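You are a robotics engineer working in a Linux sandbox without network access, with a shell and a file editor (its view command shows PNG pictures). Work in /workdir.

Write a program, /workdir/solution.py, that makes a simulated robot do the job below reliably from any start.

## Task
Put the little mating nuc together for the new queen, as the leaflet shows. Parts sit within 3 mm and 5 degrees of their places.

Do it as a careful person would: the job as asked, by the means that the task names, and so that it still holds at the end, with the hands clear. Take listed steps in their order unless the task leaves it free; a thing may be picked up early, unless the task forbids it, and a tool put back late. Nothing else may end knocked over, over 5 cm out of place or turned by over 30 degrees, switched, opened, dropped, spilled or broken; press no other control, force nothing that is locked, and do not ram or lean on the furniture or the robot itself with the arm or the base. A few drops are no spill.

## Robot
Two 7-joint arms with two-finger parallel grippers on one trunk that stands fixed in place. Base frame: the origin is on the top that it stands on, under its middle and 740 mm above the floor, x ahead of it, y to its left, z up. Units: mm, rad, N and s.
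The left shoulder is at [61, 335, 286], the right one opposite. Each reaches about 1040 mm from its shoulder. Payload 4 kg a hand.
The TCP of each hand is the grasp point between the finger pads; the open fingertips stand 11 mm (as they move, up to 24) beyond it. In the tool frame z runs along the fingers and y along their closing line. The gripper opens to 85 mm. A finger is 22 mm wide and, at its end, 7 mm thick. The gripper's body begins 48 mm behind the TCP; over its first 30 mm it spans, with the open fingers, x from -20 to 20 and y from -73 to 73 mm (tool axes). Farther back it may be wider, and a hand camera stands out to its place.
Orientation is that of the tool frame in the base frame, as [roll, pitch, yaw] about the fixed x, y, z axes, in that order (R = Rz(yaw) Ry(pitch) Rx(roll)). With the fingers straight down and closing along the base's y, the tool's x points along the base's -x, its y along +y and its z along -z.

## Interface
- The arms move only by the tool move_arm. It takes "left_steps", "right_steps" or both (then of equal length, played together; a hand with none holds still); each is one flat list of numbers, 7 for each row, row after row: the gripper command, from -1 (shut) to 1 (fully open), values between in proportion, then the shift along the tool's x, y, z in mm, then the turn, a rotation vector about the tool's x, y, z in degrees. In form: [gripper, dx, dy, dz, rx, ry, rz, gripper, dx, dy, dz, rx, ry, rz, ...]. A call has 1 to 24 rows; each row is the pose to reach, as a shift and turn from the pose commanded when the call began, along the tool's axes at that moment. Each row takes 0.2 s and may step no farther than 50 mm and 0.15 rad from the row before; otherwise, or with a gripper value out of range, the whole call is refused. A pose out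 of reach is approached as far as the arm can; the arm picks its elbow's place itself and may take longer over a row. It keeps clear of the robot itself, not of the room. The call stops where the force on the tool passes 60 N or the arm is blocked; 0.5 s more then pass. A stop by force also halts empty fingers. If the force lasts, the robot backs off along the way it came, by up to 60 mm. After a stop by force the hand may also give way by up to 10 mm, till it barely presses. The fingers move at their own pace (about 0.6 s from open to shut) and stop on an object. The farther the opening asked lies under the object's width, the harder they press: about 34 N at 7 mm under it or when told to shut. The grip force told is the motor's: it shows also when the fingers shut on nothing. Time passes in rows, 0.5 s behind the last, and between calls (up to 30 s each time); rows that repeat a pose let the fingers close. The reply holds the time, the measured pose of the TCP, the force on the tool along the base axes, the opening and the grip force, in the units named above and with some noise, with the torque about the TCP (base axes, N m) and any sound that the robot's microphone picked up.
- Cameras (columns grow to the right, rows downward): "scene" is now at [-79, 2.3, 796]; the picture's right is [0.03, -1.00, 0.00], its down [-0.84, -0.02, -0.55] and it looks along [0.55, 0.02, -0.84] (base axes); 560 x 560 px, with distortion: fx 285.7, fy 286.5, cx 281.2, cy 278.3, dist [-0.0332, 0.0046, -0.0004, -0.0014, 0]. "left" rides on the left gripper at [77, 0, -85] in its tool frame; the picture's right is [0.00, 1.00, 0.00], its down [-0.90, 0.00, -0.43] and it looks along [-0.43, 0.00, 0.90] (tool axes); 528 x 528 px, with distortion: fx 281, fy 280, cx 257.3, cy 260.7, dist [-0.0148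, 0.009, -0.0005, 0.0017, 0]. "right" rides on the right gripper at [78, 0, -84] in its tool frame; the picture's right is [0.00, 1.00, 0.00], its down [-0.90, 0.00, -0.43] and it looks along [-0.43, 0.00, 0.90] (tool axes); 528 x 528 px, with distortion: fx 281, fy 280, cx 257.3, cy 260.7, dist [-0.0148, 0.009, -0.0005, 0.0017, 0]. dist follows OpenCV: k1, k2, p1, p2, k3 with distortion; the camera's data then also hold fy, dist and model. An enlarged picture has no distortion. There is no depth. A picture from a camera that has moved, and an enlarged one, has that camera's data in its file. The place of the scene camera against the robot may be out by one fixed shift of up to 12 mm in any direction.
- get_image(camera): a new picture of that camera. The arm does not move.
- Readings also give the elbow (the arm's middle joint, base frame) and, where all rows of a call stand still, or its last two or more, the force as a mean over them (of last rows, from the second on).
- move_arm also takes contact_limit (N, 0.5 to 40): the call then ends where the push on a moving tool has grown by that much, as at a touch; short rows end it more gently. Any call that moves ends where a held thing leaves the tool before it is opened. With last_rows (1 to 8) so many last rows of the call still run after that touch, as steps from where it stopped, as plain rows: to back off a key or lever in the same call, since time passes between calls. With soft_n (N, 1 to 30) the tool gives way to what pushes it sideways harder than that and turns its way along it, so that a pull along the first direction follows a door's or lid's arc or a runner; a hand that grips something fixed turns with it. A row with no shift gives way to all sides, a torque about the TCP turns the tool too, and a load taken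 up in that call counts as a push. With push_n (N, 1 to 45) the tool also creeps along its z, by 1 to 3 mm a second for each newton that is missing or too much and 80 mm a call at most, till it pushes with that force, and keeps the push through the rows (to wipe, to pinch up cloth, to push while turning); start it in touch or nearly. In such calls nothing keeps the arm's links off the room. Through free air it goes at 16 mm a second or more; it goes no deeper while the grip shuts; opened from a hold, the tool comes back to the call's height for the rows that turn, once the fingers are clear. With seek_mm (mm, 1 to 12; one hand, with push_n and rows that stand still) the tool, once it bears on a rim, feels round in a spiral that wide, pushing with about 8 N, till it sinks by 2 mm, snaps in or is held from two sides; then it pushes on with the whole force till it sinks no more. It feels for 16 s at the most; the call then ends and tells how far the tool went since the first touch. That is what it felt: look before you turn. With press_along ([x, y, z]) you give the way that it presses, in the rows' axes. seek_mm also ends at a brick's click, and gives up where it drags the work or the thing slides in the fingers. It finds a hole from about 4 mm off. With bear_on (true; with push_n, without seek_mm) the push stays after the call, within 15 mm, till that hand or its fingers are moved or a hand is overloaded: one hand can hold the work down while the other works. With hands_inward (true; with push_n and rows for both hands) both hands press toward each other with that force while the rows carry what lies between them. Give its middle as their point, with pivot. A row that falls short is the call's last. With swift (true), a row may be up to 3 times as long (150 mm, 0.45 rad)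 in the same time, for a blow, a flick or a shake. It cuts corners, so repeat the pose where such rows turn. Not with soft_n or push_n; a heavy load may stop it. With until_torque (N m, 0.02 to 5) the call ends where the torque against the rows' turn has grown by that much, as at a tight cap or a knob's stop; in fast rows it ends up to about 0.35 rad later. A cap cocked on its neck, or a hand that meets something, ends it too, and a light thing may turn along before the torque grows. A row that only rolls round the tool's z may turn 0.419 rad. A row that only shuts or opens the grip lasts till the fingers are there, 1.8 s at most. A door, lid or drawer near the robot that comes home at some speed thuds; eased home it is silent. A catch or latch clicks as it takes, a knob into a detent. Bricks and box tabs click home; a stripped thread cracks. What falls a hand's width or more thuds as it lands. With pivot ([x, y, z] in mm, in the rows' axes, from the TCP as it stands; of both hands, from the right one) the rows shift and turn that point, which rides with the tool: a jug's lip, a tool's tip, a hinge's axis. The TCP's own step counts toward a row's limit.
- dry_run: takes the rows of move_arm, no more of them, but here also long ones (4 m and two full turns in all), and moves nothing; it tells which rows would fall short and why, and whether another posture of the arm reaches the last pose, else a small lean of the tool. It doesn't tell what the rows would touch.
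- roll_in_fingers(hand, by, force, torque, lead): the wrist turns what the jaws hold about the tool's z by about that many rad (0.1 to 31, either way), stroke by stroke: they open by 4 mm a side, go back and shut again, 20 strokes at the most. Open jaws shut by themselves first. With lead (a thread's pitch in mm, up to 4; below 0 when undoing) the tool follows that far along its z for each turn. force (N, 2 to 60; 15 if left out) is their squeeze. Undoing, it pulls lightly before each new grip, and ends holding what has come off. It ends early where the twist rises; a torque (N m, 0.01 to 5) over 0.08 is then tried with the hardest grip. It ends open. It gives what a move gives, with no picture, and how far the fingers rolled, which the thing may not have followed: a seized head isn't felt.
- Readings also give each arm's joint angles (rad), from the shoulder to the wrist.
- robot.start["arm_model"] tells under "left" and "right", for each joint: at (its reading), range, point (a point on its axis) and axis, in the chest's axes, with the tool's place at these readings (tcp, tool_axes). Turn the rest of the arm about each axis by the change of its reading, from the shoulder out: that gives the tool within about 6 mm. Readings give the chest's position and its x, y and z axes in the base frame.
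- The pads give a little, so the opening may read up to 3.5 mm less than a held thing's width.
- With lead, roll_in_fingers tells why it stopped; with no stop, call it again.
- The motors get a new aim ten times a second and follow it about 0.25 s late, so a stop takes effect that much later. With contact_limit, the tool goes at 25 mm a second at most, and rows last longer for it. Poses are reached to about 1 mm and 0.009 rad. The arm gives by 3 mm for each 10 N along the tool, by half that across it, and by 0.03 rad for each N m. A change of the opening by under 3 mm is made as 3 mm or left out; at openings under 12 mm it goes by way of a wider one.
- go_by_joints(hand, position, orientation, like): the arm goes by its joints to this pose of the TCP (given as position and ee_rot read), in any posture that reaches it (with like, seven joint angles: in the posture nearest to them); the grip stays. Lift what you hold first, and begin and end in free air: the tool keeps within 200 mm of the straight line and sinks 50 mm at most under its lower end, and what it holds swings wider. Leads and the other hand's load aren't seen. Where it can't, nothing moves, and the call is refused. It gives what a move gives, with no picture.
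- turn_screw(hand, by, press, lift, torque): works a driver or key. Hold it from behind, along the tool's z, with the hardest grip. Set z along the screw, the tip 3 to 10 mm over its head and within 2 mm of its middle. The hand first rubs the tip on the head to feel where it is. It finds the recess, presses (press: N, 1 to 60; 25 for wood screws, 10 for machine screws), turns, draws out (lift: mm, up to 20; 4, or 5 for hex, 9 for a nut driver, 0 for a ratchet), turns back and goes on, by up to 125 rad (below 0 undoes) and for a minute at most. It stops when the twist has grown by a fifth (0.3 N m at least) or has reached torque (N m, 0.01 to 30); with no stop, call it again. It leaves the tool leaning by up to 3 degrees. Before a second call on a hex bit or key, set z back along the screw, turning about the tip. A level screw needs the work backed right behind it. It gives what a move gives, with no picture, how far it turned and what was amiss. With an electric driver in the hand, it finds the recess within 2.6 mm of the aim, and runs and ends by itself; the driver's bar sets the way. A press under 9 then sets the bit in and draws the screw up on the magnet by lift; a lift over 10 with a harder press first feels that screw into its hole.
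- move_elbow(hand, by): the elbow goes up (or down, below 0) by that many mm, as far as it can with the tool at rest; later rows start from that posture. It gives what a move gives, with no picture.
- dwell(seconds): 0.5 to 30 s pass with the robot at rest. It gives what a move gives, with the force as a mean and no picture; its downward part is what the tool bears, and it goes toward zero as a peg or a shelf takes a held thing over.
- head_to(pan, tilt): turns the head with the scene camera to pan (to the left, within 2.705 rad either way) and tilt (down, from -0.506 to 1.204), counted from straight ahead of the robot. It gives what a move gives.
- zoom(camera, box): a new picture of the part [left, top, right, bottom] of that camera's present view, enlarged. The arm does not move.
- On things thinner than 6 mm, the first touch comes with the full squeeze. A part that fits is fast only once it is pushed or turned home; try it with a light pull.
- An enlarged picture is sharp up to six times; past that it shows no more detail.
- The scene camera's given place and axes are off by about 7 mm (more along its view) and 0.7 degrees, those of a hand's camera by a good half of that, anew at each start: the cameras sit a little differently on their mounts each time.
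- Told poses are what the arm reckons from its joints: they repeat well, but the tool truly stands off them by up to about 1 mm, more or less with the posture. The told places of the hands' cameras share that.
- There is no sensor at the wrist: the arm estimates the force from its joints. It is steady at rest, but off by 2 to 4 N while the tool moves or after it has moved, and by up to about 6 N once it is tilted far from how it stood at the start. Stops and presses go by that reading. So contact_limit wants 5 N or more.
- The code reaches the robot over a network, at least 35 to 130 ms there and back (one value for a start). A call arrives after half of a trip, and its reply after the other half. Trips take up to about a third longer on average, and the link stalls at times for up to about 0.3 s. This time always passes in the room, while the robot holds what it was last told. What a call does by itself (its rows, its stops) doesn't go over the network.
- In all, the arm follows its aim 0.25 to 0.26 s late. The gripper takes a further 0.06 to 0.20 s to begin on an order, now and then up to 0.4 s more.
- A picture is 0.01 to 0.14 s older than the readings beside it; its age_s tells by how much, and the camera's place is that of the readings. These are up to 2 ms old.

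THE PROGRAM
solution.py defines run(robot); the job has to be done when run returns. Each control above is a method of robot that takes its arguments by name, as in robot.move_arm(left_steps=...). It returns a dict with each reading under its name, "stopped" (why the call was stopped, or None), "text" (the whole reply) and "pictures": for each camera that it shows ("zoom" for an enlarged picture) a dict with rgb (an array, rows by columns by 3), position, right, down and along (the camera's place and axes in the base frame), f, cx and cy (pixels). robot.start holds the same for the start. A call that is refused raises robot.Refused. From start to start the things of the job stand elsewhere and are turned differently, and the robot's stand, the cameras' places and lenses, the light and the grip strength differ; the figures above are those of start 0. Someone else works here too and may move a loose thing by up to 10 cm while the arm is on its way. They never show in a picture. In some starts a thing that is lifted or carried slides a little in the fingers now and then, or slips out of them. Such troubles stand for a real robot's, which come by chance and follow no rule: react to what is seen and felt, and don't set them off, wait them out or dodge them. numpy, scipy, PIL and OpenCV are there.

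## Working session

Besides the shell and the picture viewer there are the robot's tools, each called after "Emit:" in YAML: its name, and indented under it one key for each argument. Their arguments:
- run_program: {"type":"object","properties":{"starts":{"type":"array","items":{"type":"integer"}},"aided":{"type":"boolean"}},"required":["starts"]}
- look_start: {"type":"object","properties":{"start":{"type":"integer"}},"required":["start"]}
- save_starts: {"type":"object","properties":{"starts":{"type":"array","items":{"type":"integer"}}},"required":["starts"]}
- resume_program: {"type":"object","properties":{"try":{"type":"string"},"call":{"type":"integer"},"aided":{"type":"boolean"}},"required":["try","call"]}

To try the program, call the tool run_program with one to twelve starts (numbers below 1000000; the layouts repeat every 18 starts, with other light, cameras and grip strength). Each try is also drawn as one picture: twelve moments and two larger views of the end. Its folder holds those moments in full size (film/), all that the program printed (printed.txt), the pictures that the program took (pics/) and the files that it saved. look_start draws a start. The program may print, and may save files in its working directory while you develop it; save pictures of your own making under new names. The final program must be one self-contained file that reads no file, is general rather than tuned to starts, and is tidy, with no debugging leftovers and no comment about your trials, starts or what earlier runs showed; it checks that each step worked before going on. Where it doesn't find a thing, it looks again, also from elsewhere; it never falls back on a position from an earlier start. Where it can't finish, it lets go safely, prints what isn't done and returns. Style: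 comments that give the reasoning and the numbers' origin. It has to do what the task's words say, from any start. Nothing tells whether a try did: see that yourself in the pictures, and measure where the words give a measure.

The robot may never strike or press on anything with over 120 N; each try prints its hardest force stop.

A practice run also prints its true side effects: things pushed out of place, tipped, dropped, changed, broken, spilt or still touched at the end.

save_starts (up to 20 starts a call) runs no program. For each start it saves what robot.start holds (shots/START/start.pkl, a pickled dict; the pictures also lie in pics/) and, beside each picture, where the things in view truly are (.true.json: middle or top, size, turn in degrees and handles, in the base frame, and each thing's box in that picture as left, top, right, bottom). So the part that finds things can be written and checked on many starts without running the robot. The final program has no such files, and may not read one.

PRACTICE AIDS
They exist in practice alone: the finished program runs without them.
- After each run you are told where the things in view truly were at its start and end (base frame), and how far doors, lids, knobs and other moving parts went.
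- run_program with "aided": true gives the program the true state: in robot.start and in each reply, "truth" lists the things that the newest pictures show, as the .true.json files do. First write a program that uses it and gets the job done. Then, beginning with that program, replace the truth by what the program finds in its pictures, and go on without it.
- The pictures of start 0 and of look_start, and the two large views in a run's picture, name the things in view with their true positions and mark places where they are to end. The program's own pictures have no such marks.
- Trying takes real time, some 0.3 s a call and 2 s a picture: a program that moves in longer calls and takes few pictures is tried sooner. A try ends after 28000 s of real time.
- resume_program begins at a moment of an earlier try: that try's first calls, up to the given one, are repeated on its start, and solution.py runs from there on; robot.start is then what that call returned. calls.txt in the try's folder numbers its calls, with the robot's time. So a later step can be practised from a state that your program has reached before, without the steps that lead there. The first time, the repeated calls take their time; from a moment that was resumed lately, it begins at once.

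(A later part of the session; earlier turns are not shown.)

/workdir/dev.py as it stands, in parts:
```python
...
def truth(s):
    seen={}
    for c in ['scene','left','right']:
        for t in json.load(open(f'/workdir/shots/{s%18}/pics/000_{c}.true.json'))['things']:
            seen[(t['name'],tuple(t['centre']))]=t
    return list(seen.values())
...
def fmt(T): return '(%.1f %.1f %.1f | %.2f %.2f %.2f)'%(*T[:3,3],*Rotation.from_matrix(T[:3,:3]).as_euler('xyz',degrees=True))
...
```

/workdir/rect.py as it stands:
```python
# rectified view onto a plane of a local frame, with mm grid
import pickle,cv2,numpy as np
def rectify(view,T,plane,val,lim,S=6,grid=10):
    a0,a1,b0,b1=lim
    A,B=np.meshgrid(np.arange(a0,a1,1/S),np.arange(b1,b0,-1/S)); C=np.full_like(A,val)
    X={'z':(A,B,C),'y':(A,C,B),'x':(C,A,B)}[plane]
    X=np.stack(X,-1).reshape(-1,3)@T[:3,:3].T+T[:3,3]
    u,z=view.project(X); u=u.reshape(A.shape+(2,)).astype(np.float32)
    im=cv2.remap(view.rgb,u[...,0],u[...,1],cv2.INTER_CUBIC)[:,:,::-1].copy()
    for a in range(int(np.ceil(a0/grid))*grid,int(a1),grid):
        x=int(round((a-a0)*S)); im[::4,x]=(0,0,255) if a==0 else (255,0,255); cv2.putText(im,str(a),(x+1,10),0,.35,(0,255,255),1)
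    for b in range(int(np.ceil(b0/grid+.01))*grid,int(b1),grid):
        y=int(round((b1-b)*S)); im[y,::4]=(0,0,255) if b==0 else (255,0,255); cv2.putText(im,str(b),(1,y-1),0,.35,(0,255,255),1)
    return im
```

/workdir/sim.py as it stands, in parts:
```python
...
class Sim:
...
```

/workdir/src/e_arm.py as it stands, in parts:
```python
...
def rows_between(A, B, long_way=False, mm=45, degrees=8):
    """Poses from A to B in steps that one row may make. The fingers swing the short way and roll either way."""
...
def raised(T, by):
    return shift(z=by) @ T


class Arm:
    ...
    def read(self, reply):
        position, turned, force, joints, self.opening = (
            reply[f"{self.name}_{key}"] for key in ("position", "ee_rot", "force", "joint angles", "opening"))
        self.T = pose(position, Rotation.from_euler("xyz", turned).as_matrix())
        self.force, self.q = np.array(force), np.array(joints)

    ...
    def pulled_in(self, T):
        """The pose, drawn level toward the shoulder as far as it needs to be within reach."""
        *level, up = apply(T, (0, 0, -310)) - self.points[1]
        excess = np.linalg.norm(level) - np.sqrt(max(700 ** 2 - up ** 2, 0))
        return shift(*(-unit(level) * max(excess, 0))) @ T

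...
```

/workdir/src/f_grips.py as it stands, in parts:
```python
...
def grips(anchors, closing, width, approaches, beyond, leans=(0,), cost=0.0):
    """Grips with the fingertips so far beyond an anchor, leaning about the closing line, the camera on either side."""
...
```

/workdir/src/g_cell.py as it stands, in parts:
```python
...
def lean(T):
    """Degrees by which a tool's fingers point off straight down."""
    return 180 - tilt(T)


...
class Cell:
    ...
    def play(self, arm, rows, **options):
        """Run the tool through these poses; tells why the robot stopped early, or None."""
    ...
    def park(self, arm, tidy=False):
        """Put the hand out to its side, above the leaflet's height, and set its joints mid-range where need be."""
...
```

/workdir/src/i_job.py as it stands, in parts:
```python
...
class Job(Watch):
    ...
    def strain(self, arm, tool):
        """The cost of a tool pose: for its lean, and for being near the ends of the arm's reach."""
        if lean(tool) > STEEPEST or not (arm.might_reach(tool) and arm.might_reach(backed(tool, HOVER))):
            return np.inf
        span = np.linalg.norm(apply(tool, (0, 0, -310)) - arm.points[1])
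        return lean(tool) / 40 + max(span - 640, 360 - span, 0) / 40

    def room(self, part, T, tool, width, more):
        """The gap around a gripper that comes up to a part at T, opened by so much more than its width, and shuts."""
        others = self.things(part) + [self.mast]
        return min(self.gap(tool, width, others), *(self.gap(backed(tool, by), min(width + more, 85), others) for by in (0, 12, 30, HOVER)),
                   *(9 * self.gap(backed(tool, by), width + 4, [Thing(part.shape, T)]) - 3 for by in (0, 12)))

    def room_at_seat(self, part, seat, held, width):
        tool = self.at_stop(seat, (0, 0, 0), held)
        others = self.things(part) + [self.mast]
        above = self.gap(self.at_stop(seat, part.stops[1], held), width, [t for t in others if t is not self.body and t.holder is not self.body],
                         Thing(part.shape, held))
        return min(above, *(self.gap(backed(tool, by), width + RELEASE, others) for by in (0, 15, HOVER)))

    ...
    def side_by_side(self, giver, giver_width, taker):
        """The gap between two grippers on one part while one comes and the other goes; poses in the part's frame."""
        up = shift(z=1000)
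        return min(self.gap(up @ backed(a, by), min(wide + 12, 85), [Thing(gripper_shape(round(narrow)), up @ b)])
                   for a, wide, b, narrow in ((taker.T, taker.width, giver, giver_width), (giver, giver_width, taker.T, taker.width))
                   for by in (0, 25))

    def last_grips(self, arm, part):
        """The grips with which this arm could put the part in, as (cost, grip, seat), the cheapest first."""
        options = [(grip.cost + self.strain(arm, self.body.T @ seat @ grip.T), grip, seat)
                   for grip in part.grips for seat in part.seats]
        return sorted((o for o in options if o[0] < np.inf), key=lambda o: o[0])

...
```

```bash
cd /workdir && cat sim.py dbg.py build.py ov.py dev.py
```

```text
from dev import *
RGB={k:None for k in COLOURS}
def rgb_of(c,level):
    u,v=COLOURS[c][0]-.08,COLOURS[c][1]-.04; g=level-(u+v)/3
    return np.exp([g+u,g,g+v])-8
LIGHT=unit([.3,.5,1.])
def render(T,f,cx,cy,n,things,tools,rng):
    uv=np.stack(np.meshgrid(np.arange(n)+.5,np.arange(n)+.5),-1)
    rays=(unit(np.concatenate([(uv-(cx,cy))/f,np.ones((n,n,1))],-1))@T[:3,:3].T).astype(np.float32)
    depth=np.where(rays[...,2]<-.01,-T[2,3]/np.minimum(rays[...,2],-.01),1e5).astype(np.float32); im=np.zeros((n,n,3),np.float32)+(200,170,125)
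    for th in sorted(things,key=lambda t:t.shape.clear):
        P=th.place(tools); eye=apply(inv(P),T[:3,3])
        for so in th.shape.solids:
            L=apply(inv(T)@P,so.corners)
            if L[:,2].max()<1: continue
            px=L[:,:2]/np.maximum(L[:,2:],1)*f+(cx,cy)
            (x0,y0),(x1,y1)=np.clip([px.min(0)-1,px.max(0)+2],0,n).astype(int)
            if x1<=x0 or y1<=y0: continue
            N=(P[:3,:3]@so.normals.T).astype(np.float32); rate=rays[y0:y1,x0:x1]@N+1e-9
            cr=(so.offsets-so.normals@eye).astype(np.float32)/rate; e=np.where(rate<0,cr,0); k=e.argmax(-1); en=e.max(-1)
            hit=(en<np.where(rate>0,cr,np.inf).min(-1))&(en<depth[y0:y1,x0:x1])&(en>0)
            c=so.colour or 'black'; lo,hi=COLOURS[c][4:]
            lv=np.clip(hi-.25-.55*(1-LIGHT@N),lo+.1,9) if so.colour else 3+.3*(LIGHT@N)
            col=np.array([rgb_of(c,l) for l in lv])[k]
            if c=='clear':
                H=apply(inv(P),T[:3,3]+rays[y0:y1,x0:x1]*en[...,None])
                for x,y,z,r in th.shape.holes: hit&=np.hypot(H[...,0]-x,H[...,1]-y)>r
                col=.75*im[y0:y1,x0:x1]+.25*col
            depth[y0:y1,x0:x1][hit]=en[hit]; im[y0:y1,x0:x1][hit]=col[hit]
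    return np.clip(cv2.GaussianBlur(im,(0,0),.6)+rng.normal(0,1.5,im.shape),0,255).astype(np.uint8)
SH={'nuc body':BODY,'comb frame':FRAME,'queen excluder':EXCLUDER,'fondant feeder':FEEDER,'nuc roof':ROOF,'crown board':CROWN,'nuc board':BOARD,'cell plug':PLUG,'feed hole cork':CORK,'entrance slide':RED,'vent slide':GREEN,'nuc leaflet':LEAFLET}
ROOFP=Shape([box(-115,115,-75,75,22,32.5,'white'),box(-40,40,-7,7,32.5,52.5,'handle'),*(box(s*110,s*115,-75,75,0,22,'white') for s in(1,-1)),*(box(-110,110,s*70,s*75,0,22,'white') for s in(1,-1))],5)
def gap2(a,A,b,B):
    a,b=(ROOFP if x is ROOF else x for x in(a,b))
    if np.linalg.norm(apply(A,a.middle)-apply(B,b.middle))>a.radius+b.radius+1: return 9
    if b is CROWN and a in(PLUG,CORK):
        p=apply(inv(B)@A,a.probes); d=b.distance(p)
        for x,y,z,r in b.holes: d=np.maximum(d,r-np.hypot(p[:,0]-x,p[:,1]-y))
        return d.min()
    return min(b.distance(apply(inv(B)@A,a.edges['points'])).min(),a.distance(apply(inv(A)@B,b.edges['points'])).min())
class Sim:
    class Refused(Exception): pass
    def __init__(s,st,seed=0):
        s.rng=np.random.default_rng(st+100*seed); s.d=pickle.load(open(f'/workdir/shots/{st}/start.pkl','rb')); s.start=dict(s.d); s.clock=0; s.n=0; s.hook=None
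        s.A={h:Arm(h,s.d) for h in('left','right')}; s.th=[]; s.mount={c:pose(s.rng.normal(0,2 if c!='scene' else 5,3),rot(s.rng.normal(0,.003,3))) for c in('left','right','scene')}
        s.hold={h:None for h in s.A}; s.hits=[]
        for t in sorted(truth(st),key=lambda t:t['tilt']>3):
            if t['name'] not in SH: continue
            sh=SH[t['name']]; T=turn(EZ,t['yaw']); z=t['foot_top_z'][0]
            if t['tilt']>20 or (sh in (RED,GREEN) and z<5):
                R=[R for R in sh.rests if (R[2,1]>.8 if sh is not PLUG else abs(R[2,2])<.6)][0]
                if sh is not PLUG and t['foot_top_z'][1]-z>44: R=[R for R in sh.rests if abs(R[2,0])>.7][0]
                T=T@pose(R=R)
            c=apply(T,sh.corners); T=shift(*(np.array(t['centre'][:2])-(c.min(0)+c.max(0))[:2]/2 if sh is not BODY else np.array(t['centre'][:2])-apply(T,sh.middle)[:2]),z-c[:,2].min())@T
            if sh is BOARD or sh is LEAFLET: T[2,3]=0
            th=Thing(sh,T); th.name=t['name']; s.th.append(th)
            if t['tilt']>3: th.T=raised(T,60); s.fall(th)
        for th in s.th:
            if th.shape is FEEDER: th.T=raised(th.T,20); s.fall(th)
    def tools(s): return {h:a.T for h,a in s.A.items()}
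    def worst(s,th,T):
        return min([(gap2(th.shape,T,o.shape,o.place(s.tools())),o.name) for o in s.th if o is not th and not(o.shape is BOARD and th.shape in(PLUG,CORK) and tilt(T)<5 and T[2,3]>10)]+[(apply(T,th.shape.corners)[:,2].min(),'table')])
    def fall(s,th):
        z=0
        for step in(2,.25):
            while s.worst(th,raised(th.T,-step))[0]>-.12 and z<500: th.T=raised(th.T,-step); z+=step
        return z
    def reply(s,stopped=None):
        r={'stopped':stopped,'clock':s.clock,'pictures':{},'text':''}
        for h,a in s.A.items():
            r.update({h+'_position':a.T[:3,3].round(1).tolist(),h+'_ee_rot':Rotation.from_matrix(a.T[:3,:3]).as_euler('xyz').round(3).tolist(),h+'_force':[0,0,0],h+'_joint angles':a.q.tolist(),h+'_opening':a.opening})
        if s.hook: s.hook(s)
        return r
    def ik(s,a,T):
        q=a.q
        for _ in range(4):
            P,pts,ax=a.chain(q); J=np.vstack([np.cross(ax,P[:3,3]-pts).T/300,ax.T]); e=step_between(P,T); e[:3]/=300
            q=np.clip(q+J.T@np.linalg.solve(J@J.T+1e-4*np.eye(6),e),*a.range.T)
        P=a.chain(q)[0]; a.q=q; a.T=T if apart(P,T)<2 and angle(P,T)<1 else P
    def touch(s,h):
        a=s.A[h]; G=gripper_shape(round(a.opening)); P=gripper_probes(round(a.opening))[0]; W=apply(a.T,P)
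        g=[(o.shape.distance(apply(inv(o.place(s.tools())),W)).min(),'finger-'+o.name) for o in s.th if o is not s.hold[h]]+[(W[:,2].min(),'finger-table')]
        o=s.A['left' if h=='right' else 'right']; g.append((gripper_shape(round(o.opening)).distance(apply(inv(o.T),W)).min(),'hands'))
        if s.hold[h] is not None and s.hold[h].holder==h: g.append(s.worst(s.hold[h],s.hold[h].place(s.tools())))
        return min(g)
    def move_arm(s,left_steps=None,right_steps=None,contact_limit=None,**kw):
        h='left' if left_steps else 'right'; a=s.A[h]; rows=np.reshape(left_steps or right_steps,(-1,7)); T0=prev=a.T; s.clock+=.6
        P=[T0@pose(r[1:4],rot(np.radians(r[4:]))) for r in rows]
        if len(rows)>24 or any(apart(A,B)>50 or angle(A,B)>8.6 for A,B in zip([T0]+P,P)) or np.abs(rows[:,0]).max()>1: raise s.Refused('bad rows')
        s.grip(h,42.5*(rows[0,0]+1)); g0=min(s.touch(h)[0],0)
        for T in P:
            n=int(apart(prev,T)/(.7 if contact_limit else 12))+1; s.clock+=max(.2,apart(prev,T)/25 if contact_limit else 0)
            for k in range(1,n+1):
                old=a.T,a.q; s.ik(a,nudged(prev,step_between(prev,T)*k/n)); g,what=s.touch(h)
                if g<g0-.3:
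                    if contact_limit: a.T,a.q=old; print('   sim: contact',what); return s.reply('the force on the tool changed by as much as was asked')
                    if g<g0-1.2: a.T,a.q=old; s.hits.append(what); print('   SIM: CRASH',h,what,g); return s.reply('force')
            prev=T
        return s.reply()
    def grip(s,h,w):
        a=s.A[h]; th=s.hold[h]
        if th is not None:
            if w>a.opening:
                s.hold[h]=None; a.opening=w; o='left' if h=='right' else 'right'
                if th.holder==h:
                    th.T=th.place(s.tools()); th.holder=None
                    if s.hold[o] is th: th.T=inv(s.A[o].T)@th.T; th.holder=o
                    else:
                        z=s.fall(th)
                        if z>3: print('   SIM: fell',th.name,z)
            return
        if w<a.opening-1:
            best=None
            for th in s.th:
                if th.shape in(BOARD,LEAFLET): continue
                for wd in np.arange(a.opening,w-.01,-1.):
                    p=apply(inv(a.T)@th.place(s.tools()),np.vstack([th.shape.edges['points'],th.shape.skin['points']])); tip=fingertip(wd)
                    p=p[(abs(p[:,0])<11)&(p[:,2]<tip)&(p[:,2]>tip-39)&(abs(p[:,1])<a.opening/2)]
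                    if not len(p): 
                        if wd<a.opening-14: break
                        continue
                    if np.ptp(p[:,1])>=wd-.5:
                        if best is None or np.ptp(p[:,1])>best[0]: best=np.ptp(p[:,1]),th,(p[:,1].max()+p[:,1].min())/2
                        break
            if best:
                wd,th,y=best; a.opening=wd-.8; s.hold[h]=th
                if abs(y)>2: print('   SIM: off-centre grip',y)
                if th.holder is None: th.T=shift(y=-y)@inv(a.T)@th.T; th.holder=h
                return
        a.opening=w
    def go_by_joints(s,hand,position,orientation,like):
        a=s.A[hand]; a.q=np.array(like,float); T=pose(position,Rotation.from_euler('xyz',orientation).as_matrix())
        for R in rows_between(a.chain(a.q)[0],T): s.ik(a,R)
        s.clock+=9; print('   sim: go_by_joints',hand,a.q); return s.reply()
    def zoom(s,camera,box):
        p=s.d['pictures'][camera]; n=len(p['rgb']); k=n/(box[2]-box[0]); s.n+=1; s.clock+=.2
        T=View(p,Camera(camera)).told if camera=='scene' else s.A[camera].T@s.A[camera].eye
        f,cx,cy=p['f']*k,(p['cx']-box[0])*k,(p['cy']-box[1])*k
        G=[Thing(gripper_shape(round(a.opening),h!=camera),a.T) for h,a in s.A.items()]
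        rgb=render(T@s.mount[camera],f,cx,cy,n,s.th+G,s.tools(),s.rng); s.last=rgb
        return {'pictures':{'zoom':dict(rgb=rgb,position=T[:3,3],right=T[:3,0],down=T[:3,1],along=T[:3,2],f=f,cx=cx,cy=cy)}}
    def report(s):
        B=[t for t in s.th if t.shape is BODY][0].T; out=[]
        for t in s.th:
            seats=[x for st in list_steps() for p in st if p.shape is t.shape for x in p.seats]
            if seats: out.append('%s %.1f'%(t.name[:6],min(apart(inv(B)@t.place(s.tools()),x) for x in seats)))
        print('END t=%.0f pics=%d hits=%s'%(s.clock,s.n,s.hits),', '.join(out))
if __name__=='__main__':
    os.makedirs('/tmp/sim'+sys.argv[1],exist_ok=True); os.chdir('/tmp/sim'+sys.argv[1]); exec(open('/workdir/dbg.py').read()); _sv=Watch.survey
    for st in sys.argv[1:]:
        s=Sim(int(st)); t0=time.time(); print('=== start',st)
        def sv(job):
            _sv(job); print('survey %.0fs'%(time.time()-t0),'body',job.body.sure,*['%s:%s'%(p.name[:5],'None' if p.T is None else '%.1f'%min(np.linalg.norm(middle_of(p)-middle_of(t)) for t in s.th if t.shape is p.shape)) for p in [job.body]+job.parts])
        Job.survey=sv
        run(s); s.report(); print('cpu %.0f'%(time.time()-t0))
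# ---- practice-only logging, appended to the program by build.py
import os, pickle, sys, time
LOG = open("log.txt", "w")
def _f(T):
    return "None" if T is None else "(%.1f %.1f %.1f|%.1f %.1f %.1f)" % (*T[:3, 3], *Rotation.from_matrix(T[:3, :3]).as_euler("xyz", degrees=True))
def _who():
    f, names = sys._getframe(2), []
    while f and len(names) < 4:
        if f.f_code.co_name[0] not in "_<" and f.f_code.co_name not in ("run", "install", "work_through"):
            names.append(f.f_code.co_name)
        f = f.f_back
    return "<".join(names)
def _log(*a):
    print(*a, file=LOG, flush=True)
_S = dict(n=0, calls=0, clock=0)
def _wrap(cls, name):
    def deco(fn):
        old = getattr(cls, name)
        setattr(cls, name, lambda self, *a, **k: fn(old, self, *a, **k))
    return deco
@_wrap(Cell, "take_in")
def _take_in(old, self, reply):
    _S["calls"] += 1; _S["clock"] = reply["clock"]; _S["reply"] = reply
    return old(self, reply)
@_wrap(Cell, "play")
def _play(old, self, arm, rows, **k):
    stopped = "exc"
    try:
        stopped = old(self, arm, rows, **k)
        return stopped
    finally:
        r = _S["reply"]
        _log("#%d t%.0f %s %s n=%d" % (_S["calls"], _S["clock"], arm.name[0], _who(), len(rows)), _f(arm.T), "err", np.round(arm.T[:3, 3] - rows[-1][:3, 3], 1), "%.2f" % angle(arm.T, rows[-1]),
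             "F", np.round(arm.force, 1), "o%.1f" % arm.opening, np.round(arm.q, 1) if len(rows) > 8 and not k else "", "STOP " + stopped[:90] if stopped else "")
@_wrap(Cell, "look")
def _look(old, self, arm, *a):
    v = old(self, arm, *a)
    _S["n"] += 1; _S["calls"] += 1; v.n = _S["n"]
    cv2.imwrite("v%03d.png" % v.n, v.rgb[:, :, ::-1])
    pickle.dump(dict(f=v.f, centre=v.centre, told=v.told, camera=v.camera.name, mount=v.camera.mount, cast=v.camera.cast, tools=v.tools, openings=v.openings, balls=v.balls, state=_state(self)), open("v%03d.pk" % v.n, "wb"))
    _log("#%d view %d %s %s" % (_S["calls"], v.n, v.camera.name, _who()))
    return v
def _state(job):
    return [(t.T, "body" if t.holder is job.body else t.holder) for t in (job.board, job.leaflet, job.body, *job.parts)]
@_wrap(Watch, "track")
def _track(old, self, part, views):
    before = part.T; ok = old(self, part, views)
    extra = ""
    if part.held:
        extra = "slid " + _f(part.T @ part.grip.T)
    if part is not self.body:
        extra += " inbody " + _f(inv(self.body.T) @ part.place(self.tools()))
    _log("   track", part.name, "%.2f" % agreement(views[-1:], part, self.things()), ok, "d%.1f" % displacement(part.shape, before, part.T), "" if part.held else _f(part.T), extra)
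    pickle.dump(_state(self), open("s%03d.pk" % views[-1].n, "wb"))
    return ok
_best_of = best_of
def best_of(thing, poses, views, *a, **k):
    r = _best_of(thing, poses, views, *a, **k)
    _log("   best", getattr(thing, "name", "board/leaflet"), _who(), " ".join("%.2f" % s for s, _ in r), _f(r[0][1]))
    return r
@_wrap(Watch, "survey")
def _survey(old, self):
    old(self)
    _log("mounts", *[_f(c.mount) + str(np.round(c.cast[:2], 2)) for c in (self.scene, *(a.camera for a in self.arms.values()))])
    pickle.dump((_state(self), {c.name: (c.mount, c.cast) for c in (self.scene, *(a.camera for a in self.arms.values()))}), open("survey.pk", "wb"))
@_wrap(Watch, "inspect")
def _inspect(old, self, part):
    ok = old(self, part)
    for v in part.views:
        pickle.dump(_state(self), open("s%03d.pk" % v.n, "wb"))
    return ok
@_wrap(Job, "plan_pick")
def _plan(old, self, part):
    t = time.process_time(); arm, grip, opening = r = old(self, part)
    _log("== plan", part.name, arm.name, "w", grip.width, opening, "cost %.1f" % grip.cost, _f(grip.T), "lean %.0f" % lean(part.T @ grip.T), "%.1fs" % (time.process_time() - t))
    return r
@_wrap(Job, "install")
def _install(old, self, part):
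    _log("==== install", part.name)
    try:
        return old(self, part)
    except Exception as e:
        _log("!!!!", repr(e)); raise
import glob,sys
s=''.join(open(f).read() for f in sorted(glob.glob('/workdir/src/*.py')))
if 'final' not in sys.argv: s+='\n\n'+open('/workdir/dbg.py').read()+''.join(open(f).read() for f in sys.argv[1:])
open('/workdir/solution.py','w').write(s); print(len(s.splitlines()),'lines')
from dev import *
SHAPES=[BOARD,LEAFLET,BODY]+[p.shape for st in list_steps() for p in st]
def things_of(state):
    L=[Thing(sh,T,h) for sh,(T,h) in zip(SHAPES,state)]
    for t in L:
        if t.holder=='body': t.holder=L[2]
    return L
def getview(d,n,cams=None):
    k=pickle.load(open(f'{d}/v{n:03d}.pk','rb')); c=Camera(k['camera']) if cams is None else cams[k['camera']]
    if cams is None: c.mount,c.cast=k['mount'],k['cast']
    T=k['told']; v=View(dict(rgb=cv2.imread(f'{d}/v{n:03d}.png')[:,:,::-1],f=k['f'],cx=k['centre'][0]+.5,cy=k['centre'][1]+.5,position=T[:3,3],right=T[:3,0],down=T[:3,1],along=T[:3,2]),c,k['tools'],k['openings'],k['balls'])
    v.before=things_of(k['state']); p=f'{d}/s{n:03d}.pk'; v.after=things_of(pickle.load(open(p,'rb'))) if os.path.exists(p) else v.before; v.n=n
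    return v
if __name__=='__main__':
    a=sys.argv[1:]; raw='raw' in a; sv='sv' in a; sc=1.5 if 'big' in a else 1; ims=[]
    for x in a:
        if x in('raw','sv','big'): continue
        if not x.isdigit(): d=x if x[0]=='/' else 'runs/'+x; continue
        if sv:
            st,m=pickle.load(open(d+'/survey.pk','rb')); cams=newmounts()
            for c in cams: cams[c].mount,cams[c].cast=m[c]
            v=getview(d,int(x),cams); L=things_of(st)
        else: v=getview(d,int(x)); L=v.after
        L=[t for t in L if t.T is not None]
        ims.append(label(overlay(v,[] if raw else [t for t in L if sv or t.shape not in(BOARD,LEAFLET)],L,sc),x))
    montage(ims,2 if sc>1 or len(ims)==4 else min(3,len(ims)))
import glob,pickle,json,sys,os,time
exec(''.join(open(f).read() for f in sorted(glob.glob('/workdir/src/*.py'))))
from rect import rectify
def truth(s):
    seen={}
    for c in ['scene','left','right']:
        for t in json.load(open(f'/workdir/shots/{s%18}/pics/000_{c}.true.json'))['things']:
            seen[(t['name'],tuple(t['centre']))]=t
    return list(seen.values())
def oldview(path,cam,mounts):
    return View(pickle.load(open(path+'.pkl','rb')),mounts[cam])
def overlay(v,things,others=(),scale=1):
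    im=cv2.resize(v.rgb[:,:,::-1],None,fx=scale,fy=scale,interpolation=cv2.INTER_CUBIC)
    for t in things:
        n=v.outline(t,[o for o in (*things,*others) if o is not t])
        u=v.project(apply(t.place(v.tools),t.shape.edges['points'][n]))[0]
        for x,y in (u+.5)*scale-.5: cv2.circle(im,(int(x*16),int(y*16)),10,(255,0,255),-1,cv2.LINE_AA,4)
    return im
def montage(ims,n,name='/workdir/m.png'):
    h=max(i.shape[0] for i in ims); w=max(i.shape[1] for i in ims)
    ims=[cv2.copyMakeBorder(i,0,h-i.shape[0],0,w-i.shape[1],cv2.BORDER_CONSTANT) for i in ims]
    while len(ims)%n: ims.append(np.zeros_like(ims[0]))
    cv2.imwrite(name,np.vstack([np.hstack(ims[i:i+n]) for i in range(0,len(ims),n)]))
def fmt(T): return '(%.1f %.1f %.1f | %.2f %.2f %.2f)'%(*T[:3,3],*Rotation.from_matrix(T[:3,:3]).as_euler('xyz',degrees=True))
np.set_printoptions(precision=2,suppress=True,linewidth=160)
def tools_of(r):
    return {h:pose(r[h+'_position'],Rotation.from_euler('xyz',r[h+'_ee_rot']).as_matrix()) for h in ('left','right')},{h:r[h+'_opening'] for h in ('left','right')}
def pk2(path,mounts):
    pic,cam,r=pickle.load(open(path+'.pk2','rb'))
    v=View(pic,mounts[cam])
    if cam!='scene':
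        st=int(os.path.dirname(path).split('start')[1]); d=pickle.load(open(f'/workdir/shots/{st}/start.pkl','rb'))
        m0=inv(tools_of(d)[0][cam])@View(d['pictures'][cam],mounts[cam]).told
        v.tools={cam:v.told@inv(m0)}; v.openings={cam:85}
    v.reply=r; v.name=os.path.basename(path); return v
def newmounts(): return {c:Camera(c) for c in ('left','right','scene')}
def label(im,t):
    im=im.copy(); cv2.putText(im,t,(4,16),0,.55,(0,255,255),1); return im
```

View /workdir/start0/pics/000_scene.png

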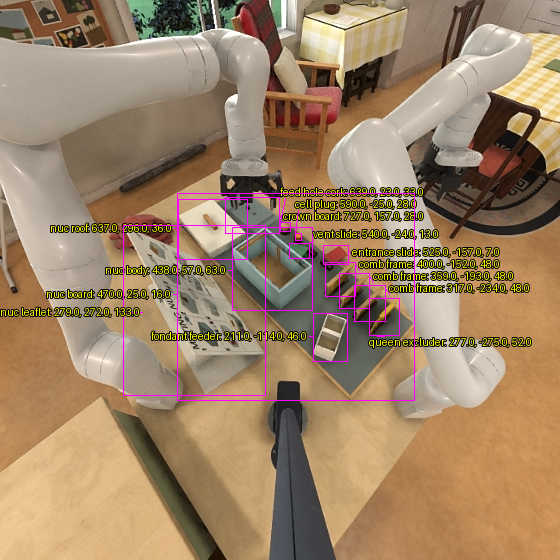

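```bash
cd /workdir && export OMP_NUM_THREADS=1 OPENBLAS_NUM_THREADS=1 && cat > p1.py <<'E'
from sim import *
def mkjob(st):
    s=Sim(st); job=Job(s)
    for arm in job.arms.values(): job.play(arm, rows_between(arm.T, arm.pulled_in(raised(arm.T, max(0, 350 - arm.T[2, 3])))))
    for arm in sorted(job.arms.values(), key=lambda a: -a.side * a.T[1, 3]): job.park(arm)
    L=list(s.th)
    for t in (job.board,job.leaflet,job.body,*job.parts):
        for o in L:
            if o.shape is t.shape: t.T=o.T; t.sure=True; t.simt=o; L.remove(o); break
    return s,job
def done(job,n):
    for step in job.steps[:n]:
        for p in step: p.T=p.seats[0]; p.holder=job.body; p.simt.T=job.body.T@p.seats[0]
if __name__=='__main__':
    s,job=mkjob(int(sys.argv[1])); done(job,3)
    for part in job.steps[3]:
        print(part.name,fmt(part.T))
        for i,g in enumerate(part.grips):
            tool=part.T@g.T
            st=[job.strain(a,tool) for a in job.arms.values()]
            if min(st)<99: print(i,g.width,'lean %.0f'%lean(tool),np.round(st,1),'room %.1f %.1f'%(job.room(part,part.T,tool,g.width,16),job.room(part,part.T,tool,g.width,8)),'side',np.round([job.side_by_side(g.T,g.width,l) for l in part.grips[:12]],0))
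        for a in job.arms.values():
            for c,g,seat in job.last_grips(a,part): print(a.name,part.grips.index(g),'%.1f'%c,'%.1f'%job.room_at_seat(part,seat,inv(g.T),g.width))
E
python p1.py 2 2>&1 | head -90
```

```text
vent slide (467.9 -61.1 47.0 | 90.00 -50.74 108.26)
22 48 lean 51 [inf 1.3] room -3.6 -2.7 side [32. 32. 33. 33. 29. 29. 27. 27. 24. 24. 27. 27.]
23 48 lean 51 [inf 1.3] room -3.6 -2.7 side [32. 32. 33. 33. 29. 29. 27. 27. 24. 24. 27. 27.]
42 48 lean 51 [inf 1.3] room -2.3 -0.4 side [20. 20. 21. 21. 18. 18. 16. 16. 14. 14. 15. 15.]
43 48 lean 51 [inf 1.3] room -2.3 -0.4 side [20. 20. 21. 21. 18. 18. 16. 16. 14. 14. 15. 15.]
62 48 lean 51 [inf 1.3] room -3.7 -3.2 side [10. 10.  9.  9. 10. 10. 10. 10.  9.  9.  7.  7.]
63 48 lean 51 [inf 1.3] room -3.7 -3.2 side [10. 10.  9.  9. 10. 10. 10. 10.  9.  9.  7.  7.]
82 48 lean 51 [inf 1.3] room -3.7 -3.7 side [4. 4. 4. 4. 4. 4. 4. 4. 6. 6. 7. 7.]
83 48 lean 51 [inf 1.3] room -3.7 -3.7 side [4. 4. 4. 4. 4. 4. 4. 4. 6. 6. 7. 7.]
112 74 lean 51 [inf 1.3] room -0.1 -0.1 side [2. 2. 2. 2. 3. 3. 2. 2. 4. 4. 8. 8.]
113 74 lean 51 [inf 1.3] room -0.1 -0.1 side [2. 2. 2. 2. 3. 3. 2. 2. 4. 4. 8. 8.]
116 74 lean 39 [inf  1.] room 0.5 0.5 side [2. 2. 2. 2. 3. 3. 2. 2. 4. 4. 8. 8.]
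117 74 lean 39 [inf  1.] room 0.5 0.5 side [2. 2. 2. 2. 3. 3. 2. 2. 4. 4. 8. 8.]
120 74 lean 26 [inf 0.6] room 2.3 2.3 side [2. 2. 2. 2. 3. 3. 2. 2. 4. 4. 7. 7.]
121 74 lean 26 [inf 0.6] room 2.3 2.3 side [2. 2. 2. 2. 3. 3. 2. 2. 4. 4. 7. 7.]
132 74 lean 51 [inf 1.3] room 15.0 15.0 side [2. 2. 2. 2. 3. 3. 2. 2. 4. 4. 8. 8.]
133 74 lean 51 [inf 1.3] room 15.0 15.0 side [2. 2. 2. 2. 3. 3. 2. 2. 4. 4. 8. 8.]
136 74 lean 39 [inf  1.] room 15.0 15.0 side [ 1.  1. -0. -0.  2.  2.  2.  2.  2.  2.  6.  6.]
137 74 lean 39 [inf  1.] room 15.0 15.0 side [ 1.  1. -0. -0.  2.  2.  2.  2.  2.  2.  6.  6.]
140 74 lean 26 [inf 0.6] room 15.0 15.0 side [-1. -1. -2. -2.  0.  0.  0.  0. -0. -0.  4.  4.]
141 74 lean 26 [inf 0.6] room 15.0 15.0 side [-1. -1. -2. -2.  0.  0.  0.  0. -0. -0.  4.  4.]
142 3 lean 39 [1. 1.] room -13.6 -13.6 side [25. 25. 26. 26. 21. 21. 16. 16. 15. 15. 20. 20.]
143 3 lean 39 [1. 1.] room -13.6 -13.6 side [25. 25. 26. 26. 21. 21. 16. 16. 15. 15. 20. 20.]
144 3 lean 43 [1.4 1.1] room -17.8 -17.8 side [21. 21. 23. 23. 19. 19. 16. 16. 13. 13. 16. 16.]
145 3 lean 43 [1.4 1.1] room -17.8 -17.8 side [21. 21. 23. 23. 19. 19. 16. 16. 13. 13. 16. 16.]
146 3 lean 43 [1.1 inf] room -5.5 -5.5 side [ 1.  1.  1.  1.  4.  4. 15. 15. 13. 13. 12. 12.]
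147 3 lean 43 [1.1 inf] room -5.5 -5.5 side [18. 18. 20. 20. 17. 17. 15. 15. 13. 13. 12. 12.]
left 1 0.2 6.1
left 3 0.4 3.3
left 5 1.8 5.8
left 0 3.2 6.1
left 2 3.4 3.3
left 4 4.8 5.8
left 150 4.9 -5.4
left 151 4.9 -21.0
left 158 4.9 -20.0
left 159 4.9 -20.0
right 3 0.4 3.3
right 1 0.5 6.1
right 5 2.2 5.8
right 2 3.4 3.3
right 0 3.5 6.1
right 28 4.9 -20.0
right 29 4.9 -21.8
right 48 4.9 -19.1
right 49 4.9 -19.1
right 68 4.9 -17.6
right 69 4.9 -17.6
right 88 4.9 -14.7
right 89 4.9 -10.2
right 158 4.9 -20.0
right 159 4.9 -20.0
right 4 5.2 5.8
entrance slide (292.1 -72.4 28.5 | 90.00 -50.74 94.26)
62 48 lean 51 [inf 2.8] room -5.0 -4.1 side [10. 10.  9.  9. 10. 10. 10. 10.  9.  9.  7.  7.]
63 48 lean 51 [inf 2.8] room -5.0 -4.1 side [10. 10.  9.  9. 10. 10. 10. 10.  9.  9.  7.  7.]
82 48 lean 51 [inf 2.5] room -4.1 -4.1 side [4. 4. 4. 4. 4. 4. 4. 4. 6. 6. 7. 7.]
83 48 lean 51 [inf 2.5] room -4.1 -4.1 side [4. 4. 4. 4. 4. 4. 4. 4. 6. 6. 7. 7.]
112 74 lean 51 [inf 2.8] room -0.5 -0.5 side [2. 2. 2. 2. 3. 3. 2. 2. 4. 4. 8. 8.]
113 74 lean 51 [inf 2.8] room -63.4 -63.4 side [2. 2. 2. 2. 3. 3. 2. 2. 4. 4. 8. 8.]
116 74 lean 39 [1.9 2.6] room 1.0 1.0 side [2. 2. 2. 2. 3. 3. 2. 2. 4. 4. 8. 8.]
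117 74 lean 39 [1.9 2.6] room -4.3 -4.3 side [2. 2. 2. 2. 3. 3. 2. 2. 4. 4. 8. 8.]
120 74 lean 26 [0.6 2. ] room 2.8 2.8 side [2. 2. 2. 2. 3. 3. 2. 2. 4. 4. 7. 7.]
121 74 lean 26 [0.6 2. ] room 2.8 2.8 side [2. 2. 2. 2. 3. 3. 2. 2. 4. 4. 7. 7.]
132 74 lean 51 [inf 2.9] room 15.0 15.0 side [2. 2. 2. 2. 3. 3. 2. 2. 4. 4. 8. 8.]
133 74 lean 51 [inf 2.9] room -6.8 -6.8 side [2. 2. 2. 2. 3. 3. 2. 2. 4. 4. 8. 8.]
136 74 lean 39 [1.5 2.6] room 15.0 15.0 side [ 1.  1. -0. -0.  2.  2.  2.  2.  2.  2.  6.  6.]
137 74 lean 39 [1.5 2.6] room 14.2 14.2 side [ 1.  1. -0. -0.  2.  2.  2.  2.  2.  2.  6.  6.]
140 74 lean 26 [0.6 1.8] room 15.0 15.0 side [-1. -1. -2. -2.  0.  0.  0.  0. -0. -0.  4.  4.]
141 74 lean 26 [0.6 1.8] room 15.0 15.0 side [-1. -1. -2. -2.  0.  0.  0.  0. -0. -0.  4.  4.]
142 3 lean 39 [inf  1.] room -10.8 -10.8 side [25. 25. 26. 26. 21. 21. 16. 16. 15. 15. 20. 20.]
143 3 lean 39 [inf  1.] room -11.3 -11.3 side [25. 25. 26. 26. 21. 21. 16. 16. 15. 15. 20. 20.]
144 3 lean 43 [inf 1.1] room -9.2 -9.2 side [21. 21. 23. 23. 19. 19. 16. 16. 13. 13. 16. 16.]
145 3 lean 43 [inf 1.1] room -3.8 -3.8 side [21. 21. 23. 23. 19. 19. 16. 16. 13. 13. 16. 16.]
146 3 lean 43 [1.1 1.1] room -20.4 -20.4 side [ 1.  1.  1.  1.  4.  4. 15. 15. 13. 13. 12. 12.]
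147 3 lean 43 [1.1 1.1] room -17.1 -17.1 side [18. 18. 20. 20. 17. 17. 15. 15. 13. 13. 12. 12.]
left 1 0.2 6.1
left 3 0.4 3.3
left 5 1.8 5.8
left 0 3.2 6.1
left 2 3.4 3.3
left 4 4.8 5.8
left 150 4.9 -19.2
left 151 4.9 -19.2
left 158 4.9 -5.4
left 159 4.9 -5.4
right 1 0.2 6.1
right 3 0.4 3.3
right 5 1.2 5.8
right 7 2.5 6.6
```

```bash
cd /workdir && export OMP_NUM_THREADS=1 OPENBLAS_NUM_THREADS=1 && python - <<'E'
from dev import *
for s in range(18):
    T=truth(s)
    print(s,*['%s %s t%d y%d z%s;'%(t['name'][:4],t['centre'],t['tilt'],t['yaw'],t['foot_top_z']) for t in T if 'slide' in t['name'] or 'plug' in t['name']])
print([t for t in truth(2) if 'slide' in t['name']][0])
for R in RED.rests: print(np.round(R[2],2), np.ptp((RED.corners@R.T)[:,2]))
E
```

```text
0 entr [525.0, -157.0, 7.0] t79 y33 z[-12.0, 26.0]; vent [540.0, -24.0, 13.0] t71 y-34 z[-11.0, 38.0]; cell [590.0, -25.0, 28.0] t0 y45 z[11.0, 44.0];
1 entr [492.0, -132.0, 46.0] t2 y45 z[8.0, 83.0]; vent [545.0, -79.0, 46.0] t2 y45 z[8.0, 83.0]; cell [590.0, -25.0, 28.0] t0 y45 z[11.0, 44.0];
2 entr [329.0, -67.0, 12.0] t70 y145 z[-11.0, 36.0]; vent [503.0, -47.0, 17.0] t76 y159 z[-11.0, 44.0]; cell [564.0, 7.0, 19.0] t72 y46 z[-1.0, 40.0];
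3 entr [579.0, 22.0, 13.0] t88 y84 z[-9.0, 35.0]; vent [503.0, 51.0, 46.0] t2 y135 z[8.0, 83.0]; cell [449.0, 96.0, 28.0] t0 y135 z[11.0, 44.0];
4 entr [426.0, -241.0, 7.0] t79 y12 z[-12.0, 26.0]; vent [512.0, -21.0, 12.0] t70 y-10 z[-11.0, 36.0]; cell [560.0, 18.0, 26.0] t0 y-86 z[9.0, 42.0];
5 entr [346.0, -344.0, 7.0] t79 y112 z[-12.0, 26.0]; vent [503.0, -33.0, 18.0] t84 y51 z[3.0, 34.0]; cell [590.0, -25.0, 28.0] t0 y45 z[11.0, 44.0];
6 entr [339.0, -89.0, 12.0] t70 y23 z[-11.0, 36.0]; vent [489.0, -63.0, 15.0] t74 y6 z[-11.0, 42.0]; cell [544.0, -46.0, 26.0] t0 y-27 z[9.0, 42.0];
7 entr [591.0, -95.0, 46.0] t2 y90 z[8.0, 83.0]; vent [546.0, 10.0, 22.0] t90 y-19 z[-4.0, 48.0]; cell [530.0, 97.0, 26.0] t0 y-128 z[9.0, 42.0];
8 entr [484.0, -188.0, 7.0] t79 y103 z[-12.0, 26.0]; vent [498.0, -64.0, 20.0] t89 y165 z[8.0, 33.0]; cell [537.0, -6.0, 26.0] t0 y170 z[9.0, 42.0];
9 entr [424.0, -85.0, 12.0] t70 y-71 z[-11.0, 36.0]; vent [538.0, 108.0, 12.0] t70 y2 z[-11.0, 36.0]; cell [520.0, 168.0, 26.0] t0 y-38 z[9.0, 42.0];
10 entr [327.0, -106.0, 12.0] t70 y-49 z[-11.0, 36.0]; vent [545.0, -79.0, 46.0] t2 y45 z[8.0, 83.0]; cell [549.0, 1.0, 26.0] t0 y-12 z[9.0, 42.0];
11 entr [585.0, -76.0, 16.0] t97 y59 z[0.0, 33.0]; vent [534.0, 97.0, 12.0] t70 y89 z[-11.0, 36.0]; cell [590.0, -25.0, 28.0] t0 y45 z[11.0, 44.0];
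12 entr [438.0, -96.0, 12.0] t70 y153 z[-11.0, 36.0]; vent [432.0, 194.0, 12.0] t70 y-82 z[-11.0, 36.0]; cell [564.0, 171.0, 26.0] t0 y-74 z[9.0, 42.0];
13 entr [594.0, -38.0, 21.0] t89 y104 z[7.0, 35.0]; vent [509.0, -38.0, 21.0] t89 y-175 z[8.0, 33.0]; cell [567.0, 1.0, 26.0] t0 y-47 z[9.0, 42.0];
14 entr [633.0, -66.0, 9.0] t62 y-137 z[-19.0, 36.0]; vent [588.0, 89.0, 46.0] t2 y91 z[8.0, 83.0]; cell [546.0, 87.0, 26.0] t0 y-19 z[9.0, 42.0];
15 entr [505.0, -171.0, 12.0] t71 y-48 z[-19.0, 42.0]; vent [545.0, -79.0, 46.0] t2 y45 z[8.0, 83.0]; cell [590.0, -25.0, 28.0] t0 y45 z[11.0, 44.0];
16 entr [618.0, 138.0, 13.0] t89 y138 z[-9.0, 35.0]; vent [445.0, 204.0, 12.0] t70 y120 z[-11.0, 36.0]; cell [529.0, 182.0, 26.0] t0 y126 z[9.0, 42.0];
17 entr [607.0, -115.0, 17.0] t97 y106 z[-3.0, 38.0]; vent [525.0, -9.0, 12.0] t70 y147 z[-11.0, 36.0]; cell [585.0, 50.0, 28.0] t0 y90 z[11.0, 44.0];
{'name': 'entrance slide', 'centre': [329.0, -67.0, 12.0], 'size': [48.0, 24.0, 74.0], 'yaw': 145.0, 'tilt': 70, 'foot_top_z': [-11.0, 36.0], 'box': [518, -13, 533, 9]}
[0.77 0.63 0.  ] 39.06526234011574
[0.   0.94 0.33] 27.072549124765057
[-0.  0. -1.] 74.0
[-0. -1.  0.] 23.80000000000002
[-0.77  0.63  0.  ] 39.06526234011574
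```

```bash
cd /workdir && export OMP_NUM_THREADS=1 OPENBLAS_NUM_THREADS=1 && python - <<'E'
s=open('sim.py').read()
s=s.replace("""                if sh is not PLUG and t['foot_top_z'][1]-z>44: R=[R for R in sh.rests if abs(R[2,0])>.7][0]
""","""                if sh is not PLUG and t['tilt']>83: R=[R for R in sh.rests if R[2,1]<-.9][0]
                if sh is not PLUG and t['tilt']==90: R=[R for R in sh.rests if abs(R[2,0])>.7][0]
""")
open('sim.py','w').write(s)
E
python p1.py 2 2>&1 | grep -v "^left\|^right" | head -60
```

```text
vent slide (490.5 -79.8 26.4 | 70.88 0.00 159.00)
22 48 lean 19 [0.5 0.5] room -2.2 -2.2 side [32. 32. 33. 33. 29. 29. 27. 27. 24. 24. 27. 27.]
23 48 lean 19 [0.5 0.5] room -2.2 -2.2 side [32. 32. 33. 33. 29. 29. 27. 27. 24. 24. 27. 27.]
24 48 lean 1 [0. 0.] room 0.1 0.1 side [29. 29. 25. 25. 32. 32. 30. 30. 21. 21. 23. 23.]
25 48 lean 1 [0. 0.] room 0.1 0.1 side [22. 26.  5. 13. 32. 32. 30. 30. 21. 21. 23. 23.]
26 48 lean 39 [inf  1.] room -3.8 -3.8 side [26. 26. 26. 26. 26. 26. 25. 25. 23. 23. 21. 21.]
27 48 lean 39 [inf  1.] room -3.8 -3.8 side [26. 26. 26. 26. 26. 26. 25. 25. 23. 23. 21. 21.]
28 48 lean 21 [0.5 0.5] room -2.0 -2.0 side [18. 20.  0. 15. 21. 21. 24. 24. 21. 21. 18. 18.]
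29 48 lean 21 [0.5 0.5] room -2.0 -2.0 side [-15.  -2. -27. -19.   9.  16.  24.  24.  21.  21.  18.  18.]
42 48 lean 19 [0.5 0.5] room 0.9 0.9 side [20. 20. 21. 21. 18. 18. 16. 16. 14. 14. 15. 15.]
43 48 lean 19 [0.5 0.5] room 0.9 0.9 side [20. 20. 21. 21. 18. 18. 16. 16. 14. 14. 15. 15.]
44 48 lean 1 [0. 0.] room 4.1 4.1 side [19. 19. 17. 17. 24. 24. 20. 20. 16. 16. 16. 16.]
45 48 lean 1 [0. 0.] room 4.1 4.1 side [11. 19. -6.  6. 24. 24. 20. 20. 16. 16. 16. 16.]
46 48 lean 39 [2.2 1. ] room -1.8 -1.8 side [18. 18. 17. 17. 18. 18. 19. 19. 19. 19. 15. 15.]
47 48 lean 39 [2.2 1. ] room -1.8 -1.8 side [18. 18. 17. 17. 18. 18. 19. 19. 19. 19. 15. 15.]
48 48 lean 21 [0.5 0.5] room 2.3 2.0 side [ 7. 16. -9.  8. 16. 16. 20. 20. 16. 16. 16. 16.]
49 48 lean 21 [0.5 0.5] room 2.3 2.0 side [-22. -11. -27. -28.   1.   9.  20.  20.  16.  16.  16.  16.]
62 48 lean 19 [0.5 0.5] room 4.8 4.8 side [10. 10.  9.  9. 10. 10. 10. 10.  9.  9.  7.  7.]
63 48 lean 19 [0.5 0.5] room 4.8 4.8 side [10. 10.  9.  9. 10. 10. 10. 10.  9.  9.  7.  7.]
64 48 lean 1 [0. 0.] room 8.1 8.1 side [11. 11. 10. 10. 13. 13. 10. 10.  7.  7.  6.  6.]
65 48 lean 1 [0. 0.] room 8.1 8.1 side [  2.  11. -17.   9.  13.  13.  10.  10.   7.   7.   6.   6.]
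66 48 lean 39 [2. 1.] room 2.3 2.3 side [ 9.  9.  7.  7. 10. 10. 12. 12. 14. 14. 11. 11.]
67 48 lean 39 [2. 1.] room 2.3 2.3 side [ 9.  9.  7.  7. 10. 10. 12. 12. 14. 14. 11. 11.]
68 48 lean 21 [0.5 0.5] room 2.9 2.9 side [  1.   9. -16.   2.  11.  11.  13.  13.   9.   9.   7.   7.]
69 48 lean 21 [0.5 0.5] room 2.9 2.9 side [-27. -17. -25. -20.  -7.   6.  13.  13.   9.   9.   7.   7.]
82 48 lean 19 [0.5 0.5] room 8.7 8.7 side [4. 4. 4. 4. 4. 4. 4. 4. 6. 6. 7. 7.]
83 48 lean 19 [0.5 0.5] room 8.7 8.7 side [4. 4. 4. 4. 4. 4. 4. 4. 6. 6. 7. 7.]
84 48 lean 1 [0. 0.] room 8.1 8.9 side [4. 4. 4. 4. 4. 4. 4. 4. 4. 4. 4. 4.]
85 48 lean 1 [0. 0.] room 8.1 8.9 side [ -8.   4. -27.   4.   4.   4.   4.   4.   4.   4.   4.   4.]
86 48 lean 39 [1.8 1. ] room 6.9 6.9 side [ 4.  4.  4.  4.  4.  4.  6.  6. 10. 10.  7.  7.]
87 48 lean 39 [1.8 1. ] room 6.9 6.9 side [ 4.  4.  4.  4.  4.  4.  6.  6. 10. 10.  7.  7.]
88 48 lean 21 [0.5 0.7] room 0.3 0.3 side [ -7.   4. -21.  -4.   4.   4.   4.   4.   4.   4.   4.   4.]
89 48 lean 21 [0.5 0.7] room 0.3 0.3 side [-29. -15. -25. -27. -16.   4.   4.   4.   4.   4.   4.   4.]
112 74 lean 19 [0.5 0.5] room 0.2 0.7 side [2. 2. 2. 2. 3. 3. 2. 2. 4. 4. 8. 8.]
113 74 lean 19 [0.5 0.5] room 0.2 0.7 side [2. 2. 2. 2. 3. 3. 2. 2. 4. 4. 8. 8.]
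114 74 lean 22 [inf 0.6] room 0.5 0.4 side [ 1.  1. -0. -0.  2.  2.  2.  2.  2.  2.  6.  6.]
115 74 lean 22 [inf 0.6] room 0.5 0.4 side [ 1.  1. -0. -0.  2.  2.  2.  2.  2.  2.  6.  6.]
116 74 lean 22 [0.6 0.6] room -7.1 -7.1 side [2. 2. 2. 2. 3. 3. 2. 2. 4. 4. 8. 8.]
117 74 lean 22 [0.6 0.6] room 0.5 1.3 side [2. 2. 2. 2. 3. 3. 2. 2. 4. 4. 8. 8.]
118 74 lean 31 [inf 0.8] room 0.5 1.0 side [-1. -1. -2. -2.  0.  0.  0.  0. -0. -0.  4.  4.]
119 74 lean 31 [inf 0.8] room 0.5 1.0 side [-1. -1. -2. -2.  0.  0.  0.  0. -0. -0.  4.  4.]
120 74 lean 31 [0.8 0.8] room -10.9 -10.9 side [2. 2. 2. 2. 3. 3. 2. 2. 4. 4. 7. 7.]
121 74 lean 31 [0.8 0.8] room -3.2 -3.2 side [2. 2. 2. 2. 3. 3. 2. 2. 4. 4. 7. 7.]
132 74 lean 19 [0.5 0.5] room 5.4 5.4 side [2. 2. 2. 2. 3. 3. 2. 2. 4. 4. 8. 8.]
133 74 lean 19 [0.5 0.5] room 8.8 9.6 side [2. 2. 2. 2. 3. 3. 2. 2. 4. 4. 8. 8.]
134 74 lean 22 [1.5 0.6] room 6.7 6.7 side [2. 2. 2. 2. 3. 3. 2. 2. 4. 4. 8. 8.]
135 74 lean 22 [1.5 0.6] room 6.7 6.7 side [2. 2. 2. 2. 3. 3. 2. 2. 4. 4. 8. 8.]
136 74 lean 22 [0.6 0.6] room -9.1 -9.1 side [ 1.  1. -0. -0.  2.  2.  2.  2.  2.  2.  6.  6.]
137 74 lean 22 [0.6 0.6] room -3.7 -3.7 side [ 1.  1. -0. -0.  2.  2.  2.  2.  2.  2.  6.  6.]
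138 74 lean 31 [inf 0.8] room 3.8 4.1 side [2. 2. 2. 2. 3. 3. 2. 2. 4. 4. 7. 7.]
139 74 lean 31 [inf 0.8] room 3.8 4.1 side [2. 2. 2. 2. 3. 3. 2. 2. 4. 4. 7. 7.]
140 74 lean 31 [0.8 0.8] room -10.9 -10.9 side [-1. -1. -2. -2.  0.  0.  0.  0. -0. -0.  4.  4.]
141 74 lean 31 [0.8 0.8] room -11.3 -11.3 side [-1. -1. -2. -2.  0.  0.  0.  0. -0. -0.  4.  4.]
entrance slide (308.9 -95.6 10.4 | 70.88 0.00 145.00)
22 48 lean 19 [0.5 inf] room -0.1 -0.1 side [32. 32. 33. 33. 29. 29. 27. 27. 24. 24. 27. 27.]
23 48 lean 19 [0.5 inf] room -0.1 -0.1 side [32. 32. 33. 33. 29. 29. 27. 27. 24. 24. 27. 27.]
24 48 lean 1 [0. 0.] room 3.1 3.1 side [29. 29. 25. 25. 32. 32. 30. 30. 21. 21. 23. 23.]
25 48 lean 1 [0. 0.] room -10.1 -10.1 side [22. 26.  5. 13. 32. 32. 30. 30. 21. 21. 23. 23.]
26 48 lean 39 [ 1. inf] room -2.2 -2.2 side [26. 26. 26. 26. 26. 26. 25. 25. 23. 23. 21. 21.]
27 48 lean 39 [ 1. inf] room -2.2 -2.2 side [26. 26. 26. 26. 26. 26. 25. 25. 23. 23. 21. 21.]
```

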